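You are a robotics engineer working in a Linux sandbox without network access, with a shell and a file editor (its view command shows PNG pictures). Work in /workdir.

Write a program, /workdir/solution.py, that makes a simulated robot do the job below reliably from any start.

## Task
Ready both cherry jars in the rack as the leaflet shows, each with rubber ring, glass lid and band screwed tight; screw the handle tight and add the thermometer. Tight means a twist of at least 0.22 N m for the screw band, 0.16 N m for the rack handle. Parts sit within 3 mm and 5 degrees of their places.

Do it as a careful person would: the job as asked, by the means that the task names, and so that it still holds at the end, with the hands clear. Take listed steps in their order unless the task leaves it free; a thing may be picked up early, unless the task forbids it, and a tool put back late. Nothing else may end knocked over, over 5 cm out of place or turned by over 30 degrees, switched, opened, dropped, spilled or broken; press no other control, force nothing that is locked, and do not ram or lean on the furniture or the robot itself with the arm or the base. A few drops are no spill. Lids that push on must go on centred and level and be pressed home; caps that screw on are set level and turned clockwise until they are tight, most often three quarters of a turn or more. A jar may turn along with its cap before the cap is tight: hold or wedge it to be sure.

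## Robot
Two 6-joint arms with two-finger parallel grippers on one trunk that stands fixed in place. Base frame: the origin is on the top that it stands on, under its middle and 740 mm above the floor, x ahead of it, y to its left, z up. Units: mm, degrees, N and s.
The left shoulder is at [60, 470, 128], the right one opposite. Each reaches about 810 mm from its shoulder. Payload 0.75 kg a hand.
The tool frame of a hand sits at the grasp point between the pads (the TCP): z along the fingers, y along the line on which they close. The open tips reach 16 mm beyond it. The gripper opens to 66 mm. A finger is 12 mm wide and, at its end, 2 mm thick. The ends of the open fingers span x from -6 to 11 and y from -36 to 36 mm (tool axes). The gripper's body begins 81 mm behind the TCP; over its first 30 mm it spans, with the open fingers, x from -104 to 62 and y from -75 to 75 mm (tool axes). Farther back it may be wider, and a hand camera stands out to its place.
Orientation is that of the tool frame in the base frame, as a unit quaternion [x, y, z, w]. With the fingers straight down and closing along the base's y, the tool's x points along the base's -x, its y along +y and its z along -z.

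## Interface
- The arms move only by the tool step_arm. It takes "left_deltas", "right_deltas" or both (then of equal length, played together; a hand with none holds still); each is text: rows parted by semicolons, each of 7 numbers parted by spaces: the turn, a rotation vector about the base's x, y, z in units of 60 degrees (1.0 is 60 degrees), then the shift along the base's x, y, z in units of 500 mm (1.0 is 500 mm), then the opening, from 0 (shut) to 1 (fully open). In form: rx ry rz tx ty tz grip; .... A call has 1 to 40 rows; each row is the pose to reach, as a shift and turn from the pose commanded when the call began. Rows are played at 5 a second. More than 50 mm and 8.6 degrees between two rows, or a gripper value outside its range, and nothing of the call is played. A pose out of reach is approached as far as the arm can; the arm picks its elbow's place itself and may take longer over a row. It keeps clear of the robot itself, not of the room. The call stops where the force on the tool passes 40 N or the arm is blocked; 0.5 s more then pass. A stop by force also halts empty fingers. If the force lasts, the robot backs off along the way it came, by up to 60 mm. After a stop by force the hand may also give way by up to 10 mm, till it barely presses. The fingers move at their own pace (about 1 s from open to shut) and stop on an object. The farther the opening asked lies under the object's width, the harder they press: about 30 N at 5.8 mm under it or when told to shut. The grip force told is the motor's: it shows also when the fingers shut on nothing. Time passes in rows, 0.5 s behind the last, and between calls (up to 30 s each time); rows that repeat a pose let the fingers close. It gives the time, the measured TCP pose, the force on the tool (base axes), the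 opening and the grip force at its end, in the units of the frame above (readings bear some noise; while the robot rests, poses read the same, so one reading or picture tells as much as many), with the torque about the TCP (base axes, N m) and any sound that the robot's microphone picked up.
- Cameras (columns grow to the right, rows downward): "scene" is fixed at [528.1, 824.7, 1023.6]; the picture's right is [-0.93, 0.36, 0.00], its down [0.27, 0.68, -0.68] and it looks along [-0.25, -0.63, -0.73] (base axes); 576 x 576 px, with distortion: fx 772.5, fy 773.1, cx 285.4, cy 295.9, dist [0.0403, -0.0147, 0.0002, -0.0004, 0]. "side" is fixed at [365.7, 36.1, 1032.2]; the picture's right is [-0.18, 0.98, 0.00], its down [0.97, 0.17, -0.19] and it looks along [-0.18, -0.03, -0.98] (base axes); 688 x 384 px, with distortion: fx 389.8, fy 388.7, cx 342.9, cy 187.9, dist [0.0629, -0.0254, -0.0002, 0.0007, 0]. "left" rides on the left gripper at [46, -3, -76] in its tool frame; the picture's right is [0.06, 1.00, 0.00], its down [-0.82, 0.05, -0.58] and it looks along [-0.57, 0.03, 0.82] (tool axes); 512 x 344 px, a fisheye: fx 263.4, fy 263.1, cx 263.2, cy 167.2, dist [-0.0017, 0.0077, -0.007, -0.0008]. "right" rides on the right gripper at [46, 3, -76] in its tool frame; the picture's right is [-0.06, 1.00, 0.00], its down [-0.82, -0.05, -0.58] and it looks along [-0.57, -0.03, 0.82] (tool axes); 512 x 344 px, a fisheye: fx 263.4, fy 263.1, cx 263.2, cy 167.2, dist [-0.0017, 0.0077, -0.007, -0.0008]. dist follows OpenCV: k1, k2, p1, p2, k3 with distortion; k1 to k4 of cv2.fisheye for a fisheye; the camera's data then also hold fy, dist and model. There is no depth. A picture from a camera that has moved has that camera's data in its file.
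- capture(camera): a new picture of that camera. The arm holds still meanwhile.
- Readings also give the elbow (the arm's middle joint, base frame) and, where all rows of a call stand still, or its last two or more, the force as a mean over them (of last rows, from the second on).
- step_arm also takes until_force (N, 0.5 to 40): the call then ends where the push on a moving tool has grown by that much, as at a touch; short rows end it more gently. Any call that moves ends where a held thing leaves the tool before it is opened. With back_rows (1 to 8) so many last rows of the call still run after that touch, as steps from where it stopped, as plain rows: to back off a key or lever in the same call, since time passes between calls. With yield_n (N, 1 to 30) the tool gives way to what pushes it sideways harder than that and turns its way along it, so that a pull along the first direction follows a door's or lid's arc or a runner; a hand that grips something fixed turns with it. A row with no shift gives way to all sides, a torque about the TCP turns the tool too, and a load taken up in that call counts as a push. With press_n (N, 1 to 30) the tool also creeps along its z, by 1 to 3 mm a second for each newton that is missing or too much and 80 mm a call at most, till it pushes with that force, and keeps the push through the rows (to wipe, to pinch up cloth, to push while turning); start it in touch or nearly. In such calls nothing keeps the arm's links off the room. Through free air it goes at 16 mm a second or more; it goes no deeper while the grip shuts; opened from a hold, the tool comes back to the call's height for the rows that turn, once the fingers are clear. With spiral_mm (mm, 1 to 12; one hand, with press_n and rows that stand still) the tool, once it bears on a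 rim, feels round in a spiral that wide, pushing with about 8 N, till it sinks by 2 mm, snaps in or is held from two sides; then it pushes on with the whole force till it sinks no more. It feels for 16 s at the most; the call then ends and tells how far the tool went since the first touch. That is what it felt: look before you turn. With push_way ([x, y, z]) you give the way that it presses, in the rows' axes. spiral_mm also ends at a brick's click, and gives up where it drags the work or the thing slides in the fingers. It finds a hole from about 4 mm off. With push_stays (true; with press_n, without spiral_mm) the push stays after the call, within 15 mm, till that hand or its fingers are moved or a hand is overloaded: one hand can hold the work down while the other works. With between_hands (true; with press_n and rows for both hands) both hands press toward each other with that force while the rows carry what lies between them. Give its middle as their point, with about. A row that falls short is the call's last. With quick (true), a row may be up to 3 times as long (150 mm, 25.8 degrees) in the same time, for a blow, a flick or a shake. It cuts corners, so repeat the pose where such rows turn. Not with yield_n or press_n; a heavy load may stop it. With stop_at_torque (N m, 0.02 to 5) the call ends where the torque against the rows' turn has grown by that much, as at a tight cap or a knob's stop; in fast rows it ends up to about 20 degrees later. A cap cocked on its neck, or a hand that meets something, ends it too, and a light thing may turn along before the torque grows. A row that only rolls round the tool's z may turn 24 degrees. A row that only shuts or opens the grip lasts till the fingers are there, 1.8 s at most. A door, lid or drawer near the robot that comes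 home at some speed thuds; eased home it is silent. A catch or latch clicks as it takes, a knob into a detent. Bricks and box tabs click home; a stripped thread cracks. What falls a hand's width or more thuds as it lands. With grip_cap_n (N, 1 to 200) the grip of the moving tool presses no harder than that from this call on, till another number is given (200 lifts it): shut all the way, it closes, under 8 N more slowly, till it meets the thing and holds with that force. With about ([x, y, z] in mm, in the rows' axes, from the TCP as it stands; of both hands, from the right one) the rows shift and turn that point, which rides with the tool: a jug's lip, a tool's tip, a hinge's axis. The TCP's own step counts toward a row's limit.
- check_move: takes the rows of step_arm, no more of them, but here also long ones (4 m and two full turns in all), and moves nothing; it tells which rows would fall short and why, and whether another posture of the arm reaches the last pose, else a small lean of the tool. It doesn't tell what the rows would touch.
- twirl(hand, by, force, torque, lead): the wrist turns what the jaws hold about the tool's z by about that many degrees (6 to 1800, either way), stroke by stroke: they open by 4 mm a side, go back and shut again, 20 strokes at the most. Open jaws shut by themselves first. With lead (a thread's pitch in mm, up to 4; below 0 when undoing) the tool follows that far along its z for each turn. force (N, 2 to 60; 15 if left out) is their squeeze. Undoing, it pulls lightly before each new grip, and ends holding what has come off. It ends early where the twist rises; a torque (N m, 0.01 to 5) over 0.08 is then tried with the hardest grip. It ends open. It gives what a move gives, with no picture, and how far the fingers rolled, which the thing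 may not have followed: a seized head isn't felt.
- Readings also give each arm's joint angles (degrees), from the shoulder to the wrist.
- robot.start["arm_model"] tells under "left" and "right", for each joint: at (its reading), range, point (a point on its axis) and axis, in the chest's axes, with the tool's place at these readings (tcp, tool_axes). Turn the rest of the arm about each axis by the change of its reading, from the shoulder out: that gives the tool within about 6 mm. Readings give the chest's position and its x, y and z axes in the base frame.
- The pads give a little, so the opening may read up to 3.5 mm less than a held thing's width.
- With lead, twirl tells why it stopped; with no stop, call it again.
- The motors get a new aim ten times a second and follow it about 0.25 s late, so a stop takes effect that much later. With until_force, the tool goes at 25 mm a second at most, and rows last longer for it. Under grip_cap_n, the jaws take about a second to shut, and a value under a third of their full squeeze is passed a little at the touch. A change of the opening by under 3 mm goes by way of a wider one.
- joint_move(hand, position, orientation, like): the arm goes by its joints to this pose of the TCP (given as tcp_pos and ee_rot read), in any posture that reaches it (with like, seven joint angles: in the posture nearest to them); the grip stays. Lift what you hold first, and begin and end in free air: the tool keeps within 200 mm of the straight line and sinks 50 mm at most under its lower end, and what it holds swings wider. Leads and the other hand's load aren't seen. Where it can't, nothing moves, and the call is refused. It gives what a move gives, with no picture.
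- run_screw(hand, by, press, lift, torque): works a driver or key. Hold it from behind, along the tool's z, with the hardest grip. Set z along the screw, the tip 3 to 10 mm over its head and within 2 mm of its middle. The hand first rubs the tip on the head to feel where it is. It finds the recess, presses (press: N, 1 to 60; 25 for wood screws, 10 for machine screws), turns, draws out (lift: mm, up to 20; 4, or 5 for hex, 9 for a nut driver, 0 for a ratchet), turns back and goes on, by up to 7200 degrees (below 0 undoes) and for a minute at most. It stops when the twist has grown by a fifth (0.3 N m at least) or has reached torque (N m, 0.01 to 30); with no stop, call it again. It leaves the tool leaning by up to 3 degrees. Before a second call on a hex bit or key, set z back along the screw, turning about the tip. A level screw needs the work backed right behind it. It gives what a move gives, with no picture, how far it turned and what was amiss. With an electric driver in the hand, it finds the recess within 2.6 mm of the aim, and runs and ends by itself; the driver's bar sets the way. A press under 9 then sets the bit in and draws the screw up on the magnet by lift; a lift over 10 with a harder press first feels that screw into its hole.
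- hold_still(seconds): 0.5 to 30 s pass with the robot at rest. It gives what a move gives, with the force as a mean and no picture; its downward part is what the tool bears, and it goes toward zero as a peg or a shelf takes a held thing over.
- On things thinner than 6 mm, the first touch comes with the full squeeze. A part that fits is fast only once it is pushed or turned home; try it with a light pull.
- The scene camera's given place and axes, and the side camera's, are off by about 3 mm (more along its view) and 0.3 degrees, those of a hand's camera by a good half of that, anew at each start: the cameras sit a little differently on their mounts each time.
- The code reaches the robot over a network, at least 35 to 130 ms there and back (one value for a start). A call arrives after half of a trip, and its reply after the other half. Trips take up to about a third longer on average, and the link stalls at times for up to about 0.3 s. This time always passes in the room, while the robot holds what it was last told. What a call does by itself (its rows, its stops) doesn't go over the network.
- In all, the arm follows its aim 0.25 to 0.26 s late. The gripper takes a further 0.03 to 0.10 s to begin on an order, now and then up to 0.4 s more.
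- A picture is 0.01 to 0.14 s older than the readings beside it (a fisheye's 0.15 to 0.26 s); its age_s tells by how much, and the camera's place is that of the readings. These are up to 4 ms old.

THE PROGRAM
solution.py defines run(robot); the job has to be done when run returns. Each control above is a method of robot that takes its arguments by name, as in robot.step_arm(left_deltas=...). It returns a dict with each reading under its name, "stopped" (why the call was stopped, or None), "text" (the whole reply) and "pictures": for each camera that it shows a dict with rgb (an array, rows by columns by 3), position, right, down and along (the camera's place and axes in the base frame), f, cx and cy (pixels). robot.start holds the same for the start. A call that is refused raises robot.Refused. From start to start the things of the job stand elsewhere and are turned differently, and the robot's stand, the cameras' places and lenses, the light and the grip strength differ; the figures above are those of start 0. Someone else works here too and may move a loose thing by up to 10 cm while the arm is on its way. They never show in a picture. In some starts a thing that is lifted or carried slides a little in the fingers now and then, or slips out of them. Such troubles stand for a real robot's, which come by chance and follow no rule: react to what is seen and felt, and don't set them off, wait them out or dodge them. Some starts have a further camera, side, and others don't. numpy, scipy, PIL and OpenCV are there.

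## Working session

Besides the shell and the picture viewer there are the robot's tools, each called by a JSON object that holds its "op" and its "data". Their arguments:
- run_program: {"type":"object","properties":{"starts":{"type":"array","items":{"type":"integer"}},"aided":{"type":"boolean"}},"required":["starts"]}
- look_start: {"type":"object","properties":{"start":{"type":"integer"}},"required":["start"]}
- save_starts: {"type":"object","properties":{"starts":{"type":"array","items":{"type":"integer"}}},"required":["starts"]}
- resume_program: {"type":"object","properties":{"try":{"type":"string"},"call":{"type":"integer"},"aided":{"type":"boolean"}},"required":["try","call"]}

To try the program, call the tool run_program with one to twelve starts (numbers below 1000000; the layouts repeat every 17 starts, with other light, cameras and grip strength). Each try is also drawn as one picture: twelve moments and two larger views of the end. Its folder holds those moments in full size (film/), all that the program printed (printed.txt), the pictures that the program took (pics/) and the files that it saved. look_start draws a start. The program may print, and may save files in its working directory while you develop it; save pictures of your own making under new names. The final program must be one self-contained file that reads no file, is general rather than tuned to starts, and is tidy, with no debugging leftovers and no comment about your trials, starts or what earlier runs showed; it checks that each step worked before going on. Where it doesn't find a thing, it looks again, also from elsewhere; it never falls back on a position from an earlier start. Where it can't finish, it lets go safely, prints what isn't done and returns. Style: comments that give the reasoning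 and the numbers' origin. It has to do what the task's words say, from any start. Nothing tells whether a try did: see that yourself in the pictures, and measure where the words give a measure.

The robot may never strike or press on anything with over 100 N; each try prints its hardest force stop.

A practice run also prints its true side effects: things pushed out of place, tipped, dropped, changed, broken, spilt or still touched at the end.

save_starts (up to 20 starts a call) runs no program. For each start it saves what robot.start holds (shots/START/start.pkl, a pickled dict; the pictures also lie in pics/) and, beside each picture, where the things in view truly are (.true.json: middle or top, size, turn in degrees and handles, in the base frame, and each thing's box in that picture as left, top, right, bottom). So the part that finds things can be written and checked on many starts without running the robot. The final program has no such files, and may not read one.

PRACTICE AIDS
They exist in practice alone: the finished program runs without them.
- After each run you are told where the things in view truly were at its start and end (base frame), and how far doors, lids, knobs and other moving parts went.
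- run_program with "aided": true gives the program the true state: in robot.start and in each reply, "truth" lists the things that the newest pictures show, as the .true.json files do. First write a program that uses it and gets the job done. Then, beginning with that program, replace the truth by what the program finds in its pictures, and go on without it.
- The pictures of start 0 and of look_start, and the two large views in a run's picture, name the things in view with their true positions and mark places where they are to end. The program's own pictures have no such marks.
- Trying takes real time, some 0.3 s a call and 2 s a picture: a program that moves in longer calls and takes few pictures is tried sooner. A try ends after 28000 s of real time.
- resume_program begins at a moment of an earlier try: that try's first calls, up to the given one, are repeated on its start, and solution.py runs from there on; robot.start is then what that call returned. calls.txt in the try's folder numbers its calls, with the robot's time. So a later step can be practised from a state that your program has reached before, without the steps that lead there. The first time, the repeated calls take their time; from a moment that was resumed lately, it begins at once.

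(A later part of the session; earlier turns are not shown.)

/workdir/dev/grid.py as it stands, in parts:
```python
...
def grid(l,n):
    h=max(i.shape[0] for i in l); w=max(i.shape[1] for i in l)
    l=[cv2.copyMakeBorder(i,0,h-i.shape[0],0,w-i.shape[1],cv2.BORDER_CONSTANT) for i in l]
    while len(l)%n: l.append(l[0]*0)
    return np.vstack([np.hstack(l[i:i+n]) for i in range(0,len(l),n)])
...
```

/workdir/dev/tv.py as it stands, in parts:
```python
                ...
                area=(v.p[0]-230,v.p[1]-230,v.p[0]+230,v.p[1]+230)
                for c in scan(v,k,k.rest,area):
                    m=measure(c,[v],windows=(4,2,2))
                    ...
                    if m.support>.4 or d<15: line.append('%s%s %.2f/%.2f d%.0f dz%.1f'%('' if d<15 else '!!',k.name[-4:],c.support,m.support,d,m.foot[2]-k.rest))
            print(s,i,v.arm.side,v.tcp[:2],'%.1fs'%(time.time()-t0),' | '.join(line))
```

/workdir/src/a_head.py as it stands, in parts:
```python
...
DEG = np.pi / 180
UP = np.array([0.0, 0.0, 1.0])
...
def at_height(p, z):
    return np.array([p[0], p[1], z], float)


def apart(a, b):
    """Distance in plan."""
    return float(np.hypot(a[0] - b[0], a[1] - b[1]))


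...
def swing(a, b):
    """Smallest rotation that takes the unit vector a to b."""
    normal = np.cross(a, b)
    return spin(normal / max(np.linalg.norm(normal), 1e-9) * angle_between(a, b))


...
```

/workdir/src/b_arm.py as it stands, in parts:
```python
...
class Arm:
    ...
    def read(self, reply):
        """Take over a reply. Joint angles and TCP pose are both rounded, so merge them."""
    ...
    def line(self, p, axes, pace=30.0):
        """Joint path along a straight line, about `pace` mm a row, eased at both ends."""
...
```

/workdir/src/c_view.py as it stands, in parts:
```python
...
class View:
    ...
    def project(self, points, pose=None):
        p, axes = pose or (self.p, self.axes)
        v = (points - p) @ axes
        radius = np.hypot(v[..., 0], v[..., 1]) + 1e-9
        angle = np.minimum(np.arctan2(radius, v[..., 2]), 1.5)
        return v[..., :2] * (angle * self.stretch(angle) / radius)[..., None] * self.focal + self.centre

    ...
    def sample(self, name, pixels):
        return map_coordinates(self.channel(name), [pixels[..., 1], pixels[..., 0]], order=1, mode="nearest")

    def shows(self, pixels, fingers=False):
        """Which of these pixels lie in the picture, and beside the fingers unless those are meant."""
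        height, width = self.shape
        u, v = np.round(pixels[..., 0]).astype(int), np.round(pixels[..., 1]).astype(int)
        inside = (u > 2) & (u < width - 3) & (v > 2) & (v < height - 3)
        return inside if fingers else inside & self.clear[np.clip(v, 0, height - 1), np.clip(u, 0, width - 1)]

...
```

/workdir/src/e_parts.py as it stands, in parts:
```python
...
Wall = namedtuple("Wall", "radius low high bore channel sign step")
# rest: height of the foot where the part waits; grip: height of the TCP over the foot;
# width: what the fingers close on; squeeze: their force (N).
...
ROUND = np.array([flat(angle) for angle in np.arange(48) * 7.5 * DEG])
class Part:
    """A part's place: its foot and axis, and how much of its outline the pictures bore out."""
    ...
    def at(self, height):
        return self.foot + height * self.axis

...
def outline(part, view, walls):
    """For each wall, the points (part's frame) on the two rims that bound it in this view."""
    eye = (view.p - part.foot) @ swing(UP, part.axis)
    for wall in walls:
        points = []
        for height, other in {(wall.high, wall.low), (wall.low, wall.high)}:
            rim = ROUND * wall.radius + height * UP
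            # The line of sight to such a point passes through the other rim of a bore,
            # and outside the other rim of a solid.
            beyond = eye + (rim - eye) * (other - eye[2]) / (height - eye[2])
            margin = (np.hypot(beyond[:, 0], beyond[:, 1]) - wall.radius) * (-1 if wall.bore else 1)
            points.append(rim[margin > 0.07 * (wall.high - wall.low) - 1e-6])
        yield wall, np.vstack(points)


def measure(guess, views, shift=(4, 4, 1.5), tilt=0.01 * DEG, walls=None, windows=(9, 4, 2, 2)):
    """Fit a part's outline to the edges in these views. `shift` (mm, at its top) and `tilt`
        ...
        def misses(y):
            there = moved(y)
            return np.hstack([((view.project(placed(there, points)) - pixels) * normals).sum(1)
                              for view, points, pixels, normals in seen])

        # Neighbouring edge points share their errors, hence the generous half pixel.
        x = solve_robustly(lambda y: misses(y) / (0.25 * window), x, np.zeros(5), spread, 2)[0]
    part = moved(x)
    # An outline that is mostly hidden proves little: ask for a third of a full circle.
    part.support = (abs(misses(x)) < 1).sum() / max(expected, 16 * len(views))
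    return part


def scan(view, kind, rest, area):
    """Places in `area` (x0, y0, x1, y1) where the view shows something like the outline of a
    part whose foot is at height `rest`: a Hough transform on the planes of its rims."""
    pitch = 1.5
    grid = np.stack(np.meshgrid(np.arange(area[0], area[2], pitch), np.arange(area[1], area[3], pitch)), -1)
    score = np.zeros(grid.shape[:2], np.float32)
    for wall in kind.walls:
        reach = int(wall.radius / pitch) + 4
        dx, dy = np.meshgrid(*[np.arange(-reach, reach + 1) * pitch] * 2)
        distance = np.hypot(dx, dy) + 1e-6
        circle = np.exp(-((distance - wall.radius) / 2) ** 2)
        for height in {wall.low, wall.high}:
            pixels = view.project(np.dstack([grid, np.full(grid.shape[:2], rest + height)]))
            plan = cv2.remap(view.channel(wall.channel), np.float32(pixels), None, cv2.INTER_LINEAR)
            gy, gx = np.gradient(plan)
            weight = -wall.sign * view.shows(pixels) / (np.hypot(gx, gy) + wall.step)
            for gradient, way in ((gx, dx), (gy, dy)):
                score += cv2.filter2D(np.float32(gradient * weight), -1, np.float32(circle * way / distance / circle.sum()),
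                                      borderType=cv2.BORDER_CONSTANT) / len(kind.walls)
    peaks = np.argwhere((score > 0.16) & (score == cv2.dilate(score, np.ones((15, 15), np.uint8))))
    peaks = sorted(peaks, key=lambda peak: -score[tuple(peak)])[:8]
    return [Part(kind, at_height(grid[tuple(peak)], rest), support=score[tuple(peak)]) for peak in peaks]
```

View /workdir/v/c1.png

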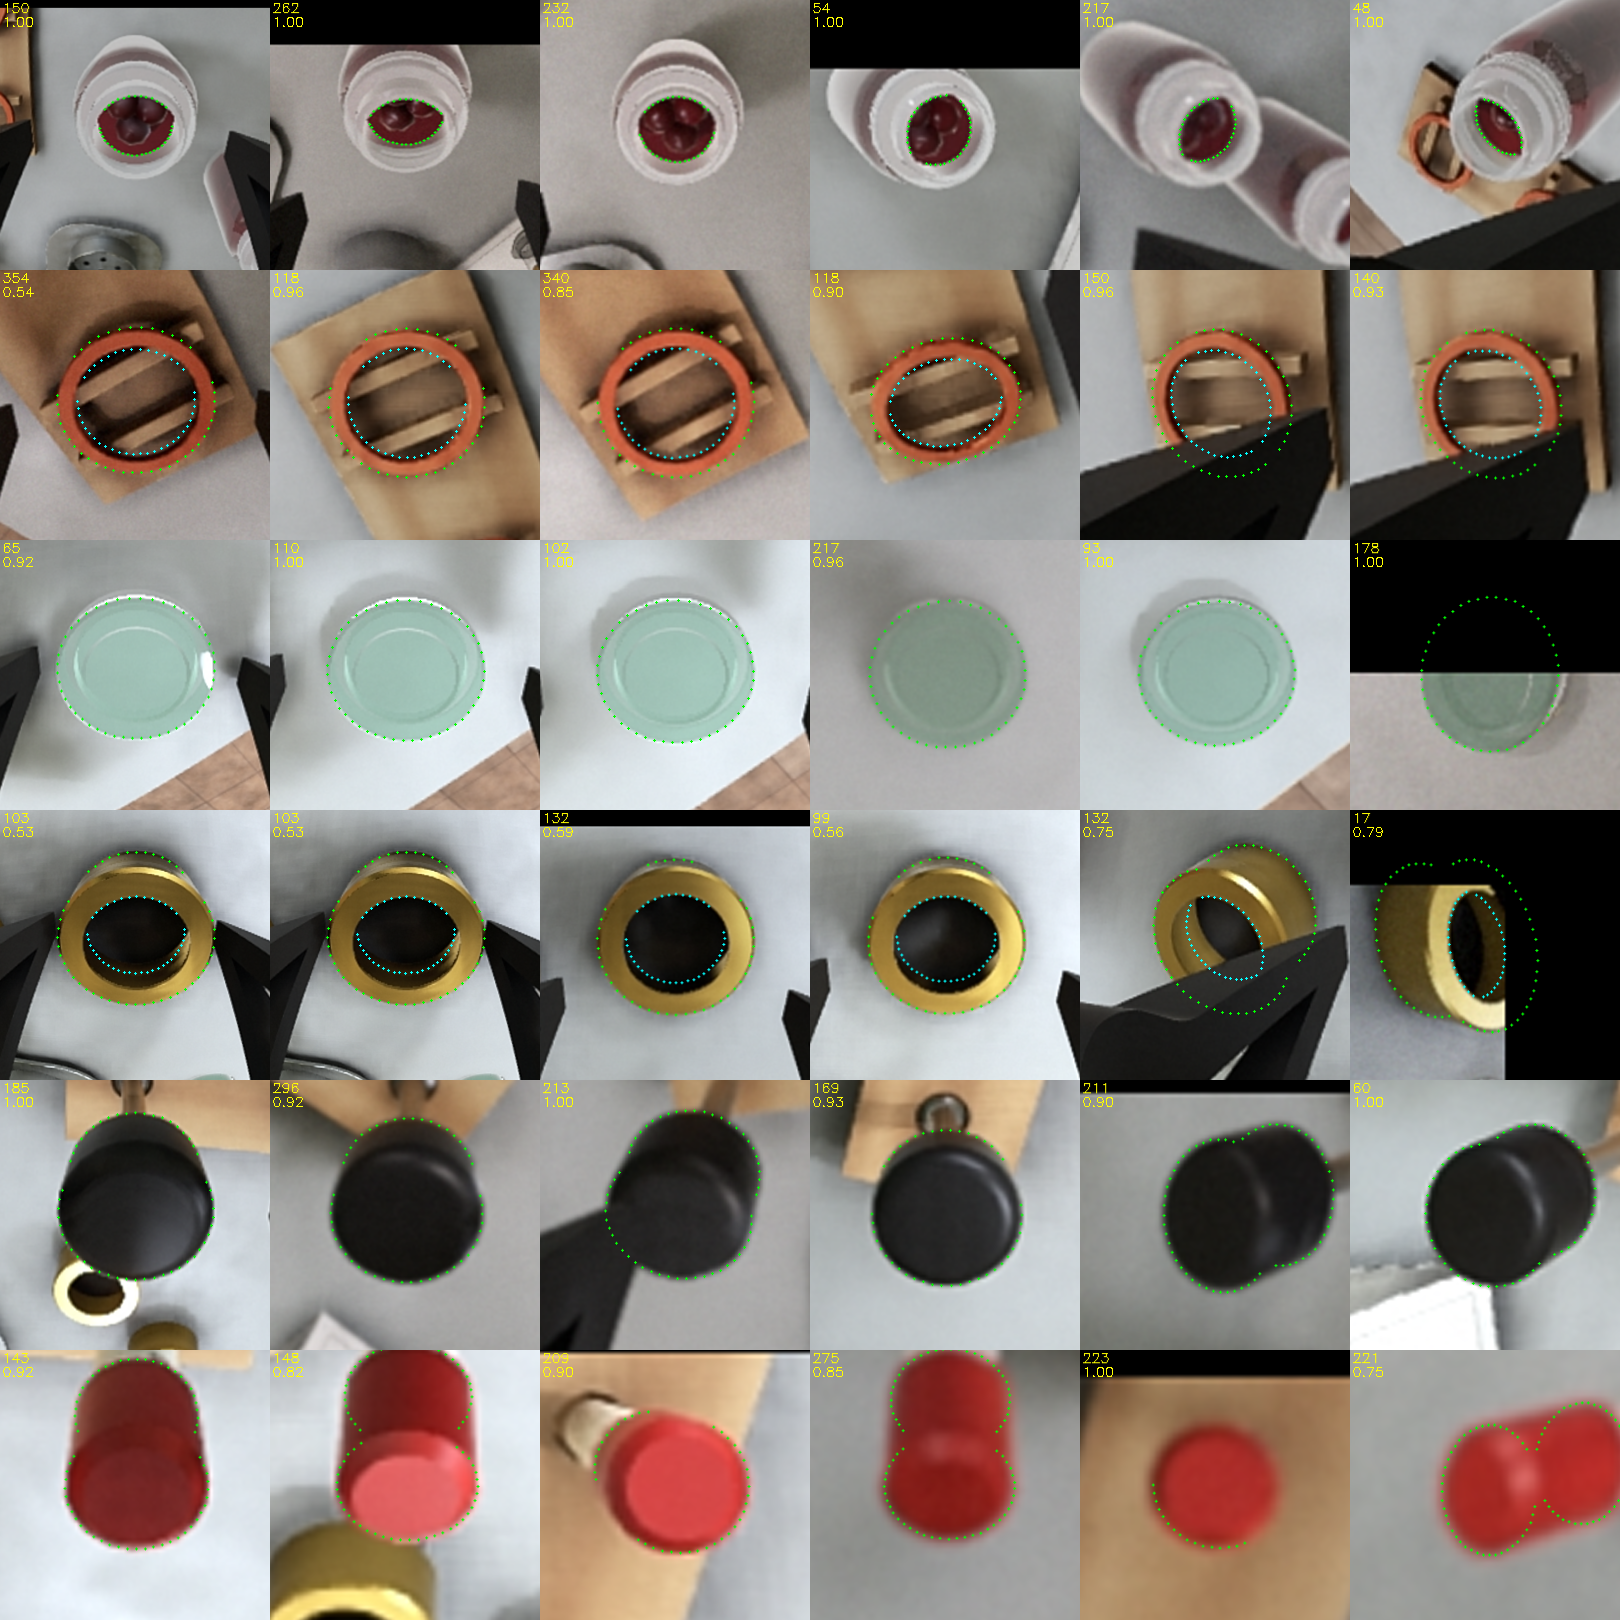

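```bash
cd /workdir && python3 - <<'EOF'
s=open('src/e_parts.py').read()
a=s.index("# rest: height"); b=s.index("ROUND =")
s=s[:a]+'''# face, tint: on this circle (radius, height) the colour's (R, G, B, 1) times tint is positive.
# rest: height of the foot where the part waits. pinch: the point of the pads (tool frame) that
# takes the part at the height `waist`, where it is `width` wide; squeeze: with so many newtons.
Kind = namedtuple("Kind", "name radius height walls face tint rest pinch waist width squeeze")

REDDISH = (1, -1.7, 0, 0)
# The glass is too faint to measure, but the juice shows sharply through the neck's bore.
JAR = Kind("jar", 29, 106, [Wall(14.9, 91.5, 106, True, "bright", -1, 12)],
           (4, 98), REDDISH, 0, (3.5, 0, 8), 91, 46.6, 200)
RING = Kind("rubber ring", 23.7, 3, [Wall(23.8, 0.3, 2.7, False, "orange", 1, 8), Wall(18.1, 0.3, 2.7, True, "orange", -1, 8)],
            (21, 2), REDDISH, 17, (4, 0, 12.5), 1.5, 47, 12)
LID = Kind("glass lid", 23.5, 12.5, [Wall(23.5, 11, 11, False, "green", 1, 1.5)],
           (15, 12), (-1.05, 1, 0, 0), 0, (4, 0, 12), 7, 46.8, 20)
# The band's sides mirror the table, so only its flat top is used. What is screwed on is
# gripped on the wrist's axis (x = 0), so that it turns on the spot.
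BAND = Kind("screw band", 26.7, 28.3, [Wall(26.3, 27.8, 27.8, False, "yellow", 1, 6), Wall(17.4, 28, 28, True, "yellow", -1, 6)],
            (21.5, 28), (0, 0.8, -1, 0), 0, (0.5, 0, 5), 19, 53.4, 200)
HANDLE = Kind("rack handle", 15.5, 163, [Wall(15.45, 141, 161, False, "bright", -1, 8)],
              (8, 160), (-1, -1, -1, 270), 6, (0.5, 0, 4), 151, 31, 200)
THERMOMETER = Kind("thermometer", 7.7, 152, [Wall(7.7, 132, 151, False, "red", 1, 8)],
                   (3, 150), REDDISH, 6, (3.5, 0, 6), 142, 15.4, 20)

'''+s[b:]
a=s.index("            # The line of sight to such"); b=s.index("        yield wall")
s=s[:a]+'''            if height == other:
                points.append(rim)
            elif wall.bore:   # the line of sight has to pass through the other rim as well
                beyond = eye + (rim - eye) * (other - eye[2]) / (height - eye[2])
                points.append(rim[np.hypot(beyond[:, 0], beyond[:, 1]) < wall.radius - 0.07 * abs(other - height)])
            else:             # the upper rim where the wall faces away, else the lower one
                points.append(rim[(((eye - rim) * ROUND).sum(1) > 0) == (height < other)])
'''+s[b:]
s=s.replace('''    part.support = (abs(misses(x)) < 1).sum() / max(expected, 16 * len(views))
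    return part
''','''    part.support = (abs(misses(x)) < 1).sum() / max(expected, 16 * len(views))
    return part


def has_colour(part, view):
    pixels = view.project(part.at(part.kind.face[1]) + part.kind.face[0] * ROUND @ swing(UP, part.axis).T)
    u, v = np.round(pixels[view.shows(pixels)]).astype(int).T
    return len(u) > 8 and np.median(view.rgb[v, u] @ part.kind.tint[:3]) + part.kind.tint[3] > 0


def spot(view, kind, area, rest=None):
    """The parts of this kind that the view shows in `area`, the clearest first."""
    found = [measure(guess, [view], windows=(4, 2, 2))
             for guess in scan(view, kind, kind.rest if rest is None else rest, area) if has_colour(guess, view)]
    return sorted((part for part in found if part.support > 0.6), key=lambda part: -part.support)


def across_ribs(view, ring):
    """Bearing at right angles to the two ribs that show through a waiting ring."""
    x, y = np.meshgrid(*[np.arange(-15.0, 15.5, 0.5)] * 2)
    gy, gx = np.gradient(view.sample("bright", view.project(ring.foot + np.dstack([x, y, np.full(x.shape, -1.0)]))))
    return np.angle((((gx + 1j * gy) ** 2)[np.hypot(x, y) < 14]).sum()) / 2
''')
s=s.replace("def scan(view, kind, rest, area):","def scan(view, kind, rest, area):")
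s=s.replace("""borderType=cv2.BORDER_CONSTANT) / len(kind.walls)""","""borderType=cv2.BORDER_CONSTANT) / len(kind.walls)""")
s=s.replace("[:8]\n    return [Part(kind, at_height(grid[tuple(peak)], rest), support=score[tuple(peak)]) for peak in peaks]","[:12]\n    return [Part(kind, at_height(grid[tuple(peak)], rest)) for peak in peaks]")
s=s.replace("score > 0.16","score > 0.2")
open('src/e_parts.py','w').write(s)
s=open('dev/tv.py').read()
a=s.index("                for c in scan("); b=s.index("            print(s,i")
s=s[:a]+'''                for m in spot(v,k,area):
                    d,t=min(((apart(m.foot,t['centre']),t) for t in T if t['name']==name),key=lambda e:e[0])
                    line.append('%s%s %.2f d%.0f'%('' if d<15 else '!!',k.name[-4:],m.support,d)+(' rib %.0f/%.0f'%(across_ribs(v,m)/DEG%180,t['yaw']%180) if k is RING else ''))
'''+s[b:]
open('dev/tv.py','w').write(s)
EOF
python3 dev/tv.py; python3 dev/tg.py | grep -A1 -E "band|handle|therm"; grep -n "" src/e_parts.py | sed -n 1,10p
```

```text
2 48 left [168.17 309.37] 0.5s band 0.99 d3 | band 0.98 d4 | eter 1.00 d1
2 50 left [168.23 210.79] 0.5s  lid 1.00 d3 | band 1.00 d4 | band 0.89 d5 | ndle 1.00 d5
2 52 left [169.25 111.49] 0.5s  lid 1.00 d4 | band 1.00 d4 | band 1.00 d3
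2 56 left [277.31 251.2 ] 0.5s  lid 1.00 d7 |  lid 1.00 d8 | band 1.00 d7 | band 1.00 d8 | eter 1.00 d6
2 213 right [ 168.39 -309.75] 0.5s jar 1.00 d1 | jar 0.80 d2 | ring 1.00 d3 rib 149/71 | ring 0.89 d2 rib 66/71 | !!ndle 0.62 d450
2 215 right [ 165.48 -213.96] 0.4s jar 1.00 d3 | jar 1.00 d2 | ring 0.94 d3 rib 70/71 | ring 0.90 d2 rib 70/71 | !!band 0.61 d419 | !!ndle 0.60 d341
2 217 right [ 171.27 -110.91] 0.4s ring 0.94 d3 rib 71/71 |  lid 0.93 d2 | !!ndle 0.62 d302
2 221 right [ 277.32 -251.54] 0.5s jar 1.00 d2 | ring 0.96 d1 rib 70/71 | ring 0.91 d2 rib 70/71
9 48 left [169.42 308.2 ] 0.6s jar 1.00 d6 | jar 1.00 d7 | ring 0.93 d6 rib 107/106
9 50 left [164.89 209.51] 0.6s jar 1.00 d4 | jar 1.00 d3 | ring 0.96 d6 rib 108/106
9 52 left [164.94 108.36] 0.6s jar 1.00 d5 | ring 0.93 d7 rib 108/106
9 186 right [ 167.05 -314.01] 0.6s band 1.00 d2 | band 1.00 d1 | ndle 1.00 d3
9 188 right [ 164.45 -215.86] 0.5s  lid 0.77 d1 | band 1.00 d3 | band 0.99 d4 | eter 1.00 d6
9 190 right [ 165.51 -110.53] 0.5s  lid 1.00 d2 |  lid 0.71 d0 | band 1.00 d3 | ndle 0.90 d4
screw band 5 support [0.65 0.82 0.95]
  dist/dz 85:0.6 120:1.2 125:1.0 151:0.3 214:1.8
rack handle 32 support [0.88 1.   1.  ]
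  dist/dz 89:-1.1 116:-1.6 117:-0.2 121:-2.1 124:0.3 129:-0.1 129:-2.0 131:-1.3 137:-2.8 146:-1.6 148:-2.7 149:-1.6 155:-2.3 158:-2.9 159:-2.8 161:-3.9 170:-3.5 171:-2.3 171:-3.0 173:-4.3 177:-2.0 185:-3.1 187:-3.5 202:-0.5 203:-4.1 204:-5.0 206:-4.0 207:-3.9
bottling thermometer 25 support [0.73 1.   1.  ]
  dist/dz 95:-0.2 115:0.8 119:-1.7 121:-1.5 122:-1.2 127:-1.4 131:-2.9 132:0.3 133:-2.8 140:-1.5 147:-3.7 158:-3.8 159:-0.4 160:-3.0 161:-2.9 175:-5.5 176:-4.3 177:-8.2 190:-7.0 190:-7.2 199:-7.9 207:-3.0 207:-2.6 223:-5.6 225:-5.9
1:
2:
3:# ---------------------------------------------------------------- parts
4:
5:# A cylindrical wall of a part, between two heights over its foot. Going outward across its
6:# outline, the colour channel falls (sign 1) or rises (-1) by at least `step` a pixel.
7:Wall = namedtuple("Wall", "radius low high bore channel sign step")
8:# face, tint: on this circle (radius, height) the colour's (R, G, B, 1) times tint is positive.
9:# rest: height of the foot where the part waits. pinch: the point of the pads (tool frame) that
10:# takes the part at the height `waist`, where it is `width` wide; squeeze: with so many newtons.
```

```bash
cd /workdir && ls -la src dev runs && cat src/a_head.py src/b_arm.py
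```

```text
dev:
total 172
drwxr-xr-x 2 agent agent  4096 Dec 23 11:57 .
drwxr-xr-x 9 agent agent  4096 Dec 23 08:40 ..
-rw-r--r-- 1 agent agent  3342 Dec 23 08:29 ba1.py
-rw-r--r-- 1 agent agent  1966 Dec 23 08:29 ba2.py
-rw-r--r-- 1 agent agent  2337 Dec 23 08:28 ba3.py
-rw-r--r-- 1 agent agent  1584 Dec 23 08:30 ba4.py
-rw-r--r-- 1 agent agent  1589 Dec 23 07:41 base0.py
-rw-r--r-- 1 agent agent  2063 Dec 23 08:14 base1.py
-rw-r--r-- 1 agent agent   894 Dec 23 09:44 c4.py
-rw-r--r-- 1 agent agent  1017 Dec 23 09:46 c5.py
-rw-r--r-- 1 agent agent   493 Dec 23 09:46 cal2.pkl
-rw-r--r-- 1 agent agent   493 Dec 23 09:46 cal3.pkl
-rw-r--r-- 1 agent agent   493 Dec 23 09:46 cal9.pkl
-rw-r--r-- 1 agent agent  2118 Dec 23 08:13 cam.py
-rw-r--r-- 1 agent agent   474 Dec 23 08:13 crop.py
-rw-r--r-- 1 agent agent  1857 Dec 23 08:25 edge.py
-rw-r--r-- 1 agent agent  1530 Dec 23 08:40 fake.py
-rw-r--r-- 1 agent agent  2369 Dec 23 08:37 fing.py
-rw-r--r-- 1 agent agent  1795 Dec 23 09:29 fr.py
-rw-r--r-- 1 agent agent   669 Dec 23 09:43 fr2.py
-rw-r--r-- 1 agent agent   891 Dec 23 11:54 fr3.py
-rw-r--r-- 1 agent agent  1379 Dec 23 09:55 g2.py
-rw-r--r-- 1 agent agent   530 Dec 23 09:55 g3.py
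-rw-r--r-- 1 agent agent  1849 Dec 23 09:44 gj.py
-rw-r--r-- 1 agent agent   673 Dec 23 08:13 grid.py
-rw-r--r-- 1 agent agent   833 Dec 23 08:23 holes.py
-rw-r--r-- 1 agent agent  1139 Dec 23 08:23 kin.py
-rw-r--r-- 1 agent agent  1101 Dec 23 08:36 lay.py
-rw-r--r-- 1 agent agent  2216 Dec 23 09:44 lib.py
-rw-r--r-- 1 agent agent  1076 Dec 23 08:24 plot.py
-rw-r--r-- 1 agent agent 11453 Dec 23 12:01 sets.pkl
-rw-r--r-- 1 agent agent  1086 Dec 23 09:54 sh.py
-rw-r--r-- 1 agent agent   768 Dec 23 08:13 t1.py
-rw-r--r-- 1 agent agent   705 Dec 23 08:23 t2.py
-rw-r--r-- 1 agent agent  1355 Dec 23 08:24 t3.py
-rw-r--r-- 1 agent agent  1019 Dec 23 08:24 t4.py
-rw-r--r-- 1 agent agent   673 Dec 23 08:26 t5.py
-rw-r--r-- 1 agent agent   935 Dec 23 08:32 t6.py
-rw-r--r-- 1 agent agent   740 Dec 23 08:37 t7.py
-rw-r--r-- 1 agent agent  1411 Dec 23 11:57 tg.py
-rw-r--r-- 1 agent agent  1552 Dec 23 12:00 tv.py

runs:
total 48
drwxr-xr-x 12 agent agent 4096 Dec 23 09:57 .
drwxr-xr-x  9 agent agent 4096 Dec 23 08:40 ..
drwxr-xr-x  3 agent agent 4096 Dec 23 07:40 002_start12
drwxr-xr-x  4 agent agent 4096 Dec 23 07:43 003_start0
drwxr-xr-x  4 agent agent 4096 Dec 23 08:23 004_start2
drwxr-xr-x  4 agent agent 4096 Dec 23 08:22 004_start3
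drwxr-xr-x  4 agent agent 4096 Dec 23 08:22 004_start9
drwxr-xr-x  4 agent agent 4096 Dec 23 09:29 005_start2
drwxr-xr-x  4 agent agent 4096 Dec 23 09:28 005_start9
drwxr-xr-x  4 agent agent 4096 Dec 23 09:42 006_start2
drwxr-xr-x  4 agent agent 4096 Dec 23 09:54 007_start2
drwxr-xr-x  4 agent agent 4096 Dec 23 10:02 008_start3

src:
total 72
drwxr-xr-x 2 agent agent  4096 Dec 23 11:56 .
drwxr-xr-x 9 agent agent  4096 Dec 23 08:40 ..
-rw-r--r-- 1 agent agent  2537 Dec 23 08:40 a_head.py
-rw-r--r-- 1 agent agent 10146 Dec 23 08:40 b_arm.py
-rw-r--r-- 1 agent agent  6795 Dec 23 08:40 c_view.py
-rw-r--r-- 1 agent agent  4313 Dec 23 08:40 d_calib.py
-rw-r--r-- 1 agent agent  1092 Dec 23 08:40 dev_log.py
-rw-r--r-- 1 agent agent  8012 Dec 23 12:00 e_parts.py
-rw-r--r-- 1 agent agent  4135 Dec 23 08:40 x1.py
-rw-r--r-- 1 agent agent  1274 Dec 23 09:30 x2.py
-rw-r--r-- 1 agent agent  1126 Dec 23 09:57 x2b.py
-rw-r--r-- 1 agent agent  3353 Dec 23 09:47 x3.py
"""Load the boiler rack as its leaflet shows.

Leaflet order: both jars into the cups, a rubber ring on each, a glass lid on each, a band
screwed onto each, the handle screwed onto the stud, the thermometer into its tube.

The parts fit with about 1 mm of play while the arms' readings are several degrees off. So
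each arm first calibrates itself on the drain holes of the empty rack. After that, every part
and its place are measured in the picture of the hand that joins them, where the remaining
errors of the arm cancel.

Units: mm, radians, N and s; base frame unless a comment says otherwise. Sizes of parts and
fingers were measured in hand camera pictures.
"""
from collections import namedtuple

import cv2
import numpy as np
from scipy.ndimage import map_coordinates
from scipy.spatial.transform import Rotation

DEG = np.pi / 180
UP = np.array([0.0, 0.0, 1.0])


class Trouble(Exception):
    """A step did not work out."""


class Slipped(Trouble):
    """The part has left the fingers."""


# ---------------------------------------------------------------- geometry

def spin(vector):
    """Rotation matrix of a rotation vector."""
    return cv2.Rodrigues(np.asarray(vector, float))[0]


def turn_of(matrix):
    """Rotation vector of a rotation matrix."""
    return Rotation.from_matrix(matrix).as_rotvec()


def nearest_rotation(matrix):
    u, _, vt = np.linalg.svd(matrix)
    return u @ vt


def unit(v):
    return v / np.linalg.norm(v, axis=-1, keepdims=True)


def wrap(angle):
    return (angle + np.pi) % (2 * np.pi) - np.pi


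def bearing(v):
    return np.arctan2(v[1], v[0])


def flat(angle):
    """Level unit vector with this bearing."""
    return np.array([np.cos(angle), np.sin(angle), 0.0])


def at_height(p, z):
    return np.array([p[0], p[1], z], float)


def apart(a, b):
    """Distance in plan."""
    return float(np.hypot(a[0] - b[0], a[1] - b[1]))


def angle_between(a, b):
    return float(np.arctan2(np.linalg.norm(np.cross(a, b)), np.dot(a, b)))


def swing(a, b):
    """Smallest rotation that takes the unit vector a to b."""
    normal = np.cross(a, b)
    return spin(normal / max(np.linalg.norm(normal), 1e-9) * angle_between(a, b))


def pointing(heading, lean=0.0):
    """Tool axes with the fingers down, the camera looking toward `heading` and the
    fingertips tipped that way by `lean`."""
    c, s = np.cos(lean), np.sin(lean)
    return spin(UP * heading) @ np.array([[-c, 0, s], [0, 1, 0], [-s, 0, -c]])


def heading_of(axes):
    return bearing(axes[:, 1]) - np.pi / 2


# ---------------------------------------------------------------- arms

JOINTS = [0, 1, 3, 4, 5, 6]   # of the seven readings, the third is no joint
FULL_OPEN = 66.0
TIP = 16.0                    # the fingertips reach this far beyond the TCP
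REACH = 588.0                 # shoulder to wrist: 606 when stretched, and unruly near that
ROLL_LIMIT = 160 * DEG        # the wrist rolls 175 degrees; keep some for corrections
# Friction: a joint starts to move only once its command leads it by this much.
PLAY = np.array([0.2, 1.0, 0.5, 0.2, 0.22, 0.2]) * DEG
# Joint errors that are not worth a move: each is about 0.3 mm at the fingertips.
NEGLIGIBLE = np.array([0.03, 0.05, 0.04, 0.08, 0.07, 0.3]) * DEG
# Spread of an arm's 15 unknown errors: the zeros of six joints, the sag of shoulder, elbow
# and wrist per N m, the shift (mm) and turn of the camera on its mount.
ERROR_SPREAD = np.r_[np.array([2, 2, 2, 5, 3, 3, 0.1, 0.15, 0.4]) * DEG, [2.5] * 3, [0.2 * DEG] * 3]


class Arm:
    """One arm: where it truly is, and how to get it to a pose in spite of friction."""

    def __init__(self, robot, side):
        self.robot, self.side = robot, side
        start = robot.start
        model = start["arm_model"][side]
        chest = np.array(start["chest position"])
        self.zero = np.array(model["at"])[JOINTS] * DEG
        self.axes0 = unit(np.array(model["axis"], float)[JOINTS])
        self.points0 = np.array(model["point"])[JOINTS] + chest
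        self.tcp0 = np.array(model["tcp"]) + chest
        self.tool0 = nearest_rotation(np.array(model["tool_axes"]).T)
        self.shoulder = self.points0[1]
        self.hand_length = np.linalg.norm(self.tcp0 - self.points0[4])
        self.sign = 1 if self.shoulder[1] > 0 else -1
        # The camera's mount as the task gives it; calibration finds how it sits today.
        picture = start["pictures"][side]
        given = np.array([picture["right"], picture["down"], picture["along"]]).T
        self.mount = np.array([46.5, -2.8 * self.sign, -76.2])
        self.mount_axes = nearest_rotation(self.tool0.T @ given)
        self.errors = np.zeros(15)
        self.lead = np.zeros(6)     # how far the command stands from the middle of the play
        self.asked_opening = FULL_OPEN
        self.read(start)

    def chain(self, q):
        """TCP, tool axes, joint axes and points on them, at these joint angles."""
        turn, shift, axes, points = np.eye(3), np.zeros(3), [], []
        for axis, point, angle in zip(self.axes0, self.points0, q - self.zero):
            axes.append(turn @ axis)
            points.append(turn @ point + shift)
            step = spin(axis * angle)
            shift = shift + turn @ (point - step @ point)
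            turn = turn @ step
        return turn @ self.tcp0 + shift, turn @ self.tool0, np.array(axes), np.array(points)

    def miss(self, q, p, axes):
        """How far the pose (p, axes) lies from the one at q, and the Jacobian there."""
        p0, axes0, joint_axes, points = self.chain(q)
        jacobian = np.vstack([np.cross(joint_axes, p0 - points).T, joint_axes.T])
        return np.r_[p - p0, turn_of(axes @ axes0.T)], jacobian

    def read(self, reply):
        """Take over a reply. Joint angles and TCP pose are both rounded, so merge them."""
        side = self.side
        q = np.array(reply[side + "_joint angles"])[JOINTS] * DEG
        error, jacobian = self.miss(q, np.array(reply[side + "_tcp_pos"]),
                                    Rotation.from_quat(reply[side + "_ee_rot"]).as_matrix())
        weight = 1 / np.array([0.1] * 3 + [0.06 * DEG] * 3)
        self.q = q + np.linalg.lstsq(np.vstack([jacobian * weight[:, None], np.eye(6) / (0.04 * DEG)]),
                                     np.r_[error * weight, np.zeros(6)], rcond=None)[0]
        self.opening = reply[side + "_opening"]
        self.force = np.array(reply[side + "_contact_force"])
        self.torque = np.array(reply[side + "_wrist_torque"])

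    def bend(self, q, errors):
        """True joint angles less the read ones: wrong zeros, and sag under the arm's weight."""
        _, _, axes, points = self.chain(q)
        # Rough masses (kg) at elbow, wrist and hand; the calibration scales their effect.
        places, masses = points[[2, 4, 5]], np.array([0.7, 0.5, 0.65])
        result = errors[:6].copy()
        for k, joint in enumerate((1, 2, 4)):
            moment = np.cross(masses[k:] @ (places[k:] - points[joint]), -0.00981 * UP)
            result[joint] += errors[6 + k] * (axes[joint] @ moment)
        return result

    def pose(self, q=None, errors=None):
        """True TCP and tool axes."""
        q = self.q if q is None else q
        return self.chain(q + self.bend(q, self.errors if errors is None else errors))[:2]

    def camera(self, q=None, errors=None):
        """True place and axes of the hand camera."""
        errors = self.errors if errors is None else errors
        p, axes = self.pose(q, errors)
        return p + axes @ (self.mount + errors[9:12]), axes @ self.mount_axes @ spin(errors[12:])

    def roll_for(self, p, axes):
        """Wrist roll that this pose needs; none when the camera looks away from the shoulder."""
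        return wrap(heading_of(axes) - bearing(p - self.shoulder))

    def reaches(self, p, axes):
        wrist = p - self.hand_length * axes[:, 2]
        # Nearer than 135 mm, the hand would stand on the arm's own foot.
        return (np.linalg.norm(wrist - self.shoulder) <= REACH and apart(wrist, self.shoulder) > 135
                and abs(self.roll_for(p, axes)) <= ROLL_LIMIT)

    def joints_for(self, p, axes, near=None):
        """Joint readings at which the tool truly has this pose (elbow up)."""
        if near is None:
            sense = self.axes0[0, 2]
            waist = self.zero[0] + sense * wrap(bearing(p - self.shoulder) - bearing(self.points0[4] - self.shoulder))
            near = np.array([waist, 10 * DEG, 75 * DEG, 0, 95 * DEG, -sense * self.roll_for(p, axes)])
        q = near.copy()
        for _ in range(40):
            error, jacobian = self.miss(q + self.bend(q, self.errors), p, axes)
            step = np.linalg.solve(jacobian, error)
            q += step * min(1, 0.4 / max(abs(step).max(), 1e-9))
            if abs(step).max() < 1e-4:
                return q
        raise Trouble("a pose is out of the %s arm's reach" % self.side)

    def call(self, rows, **options):
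        """One step_arm call; rows are (rotation vector, shift) from the commanded pose."""
        grip = self.asked_opening / FULL_OPEN
        text = ";".join(" ".join("%.6f" % v for v in (*(turn / (60 * DEG)), *(shift / 500), grip))
                        for turn, shift in rows)
        reply = self.robot.step_arm(**{self.side + "_deltas": text}, **options)
        self.read(reply)
        return reply

    def play(self, path, **options):
        """Run through these joint readings, one a row. Where a joint turns round, its
        command first jumps across the play, so that the tool keeps to the path."""
        begin, lead, expected = self.q, self.lead.copy(), self.q.copy()
        commands, way = [begin + lead], np.zeros(6)
        for q in path:
            moves = abs(q - expected) > NEGLIGIBLE
            way = np.where(moves, np.sign(q - expected), way)
            lead = np.where(moves, way * np.maximum(PLAY, way * lead), lead)
            expected = np.where(moves, q, expected)
            commands.append(expected + lead)
        poses = [self.chain(commands[0])[:2]]
        for a, b in zip(commands, commands[1:]):
            p, axes = self.chain(b)[:2]
            # A row may be 50 mm and 8.6 degrees long.
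            size = max(np.linalg.norm(p - poses[-1][0]) / 46, np.linalg.norm(turn_of(axes @ poses[-1][1].T)) / (8 * DEG))
            poses += [self.chain(q)[:2] for q in np.linspace(a, b, int(size) + 2)[1:]]
        # Short calls keep each one's turn under half a circle, where it is unambiguous.
        for k in range(0, len(poses) - 1, 21):
            p0, axes0 = poses[k]
            reply = self.call([(turn_of(axes @ axes0.T), p - p0) for p, axes in poses[k + 1:k + 22]], **options)
            if reply["stopped"]:
                self.lead = np.zeros(6)
                return reply
        # A joint that has moved stands at the edge of its play; one that stuck needs more lead.
        moved = (way != 0) & (abs(self.q - begin) > 1.5 * NEGLIGIBLE)
        self.lead = np.where(moved, way * PLAY, np.clip(commands[-1] - self.q, -2.5 * PLAY, 2.5 * PLAY))
        return reply

    def line(self, p, axes, pace=30.0):
        """Joint path along a straight line, about `pace` mm a row, eased at both ends."""
        p0, axes0 = self.pose()
        turn = turn_of(axes @ axes0.T)
        count = int(1.3 * max(np.linalg.norm(p - p0) / pace, np.linalg.norm(turn) / (6 * DEG))) + 1
        path = [self.q]
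        for t in np.arange(1, count + 1) / count:
            t -= 0.3 * np.sin(2 * np.pi * t) / (2 * np.pi)
            path.append(self.joints_for(p0 + t * (p - p0), spin(t * turn) @ axes0, path[-1]))
        return path[1:]

    def run(self, path):
        stopped = self.play(path)["stopped"]
        if stopped:
            raise Trouble("the %s arm was stopped: %s" % (self.side, stopped))

    def go(self, p, axes, pace=30.0):
        self.run(self.line(p, axes, pace))

    def settle(self, p, axes, within=0.5, point=np.zeros(3), tries=8):
        """Correct until `point` (tool frame) lies within so many mm of where the pose puts it."""
        for _ in range(tries):
            now, now_axes = self.pose()
            error = now + now_axes @ point - p - axes @ point
            if np.linalg.norm(error * [1, 1, 0.6]) < within and angle_between(now_axes[:, 2], axes[:, 2]) < 0.6 * DEG:
                return True
            self.go(p, axes, 10.0)
        return False

    def grip(self, opening, **options):
        self.asked_opening = float(np.clip(opening, 0, FULL_OPEN))
        return self.call([(np.zeros(3), np.zeros(3))] * 2, **options)

    def look(self):
        return View(self.robot.capture(camera=self.side)["pictures"][self.side], self)
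```

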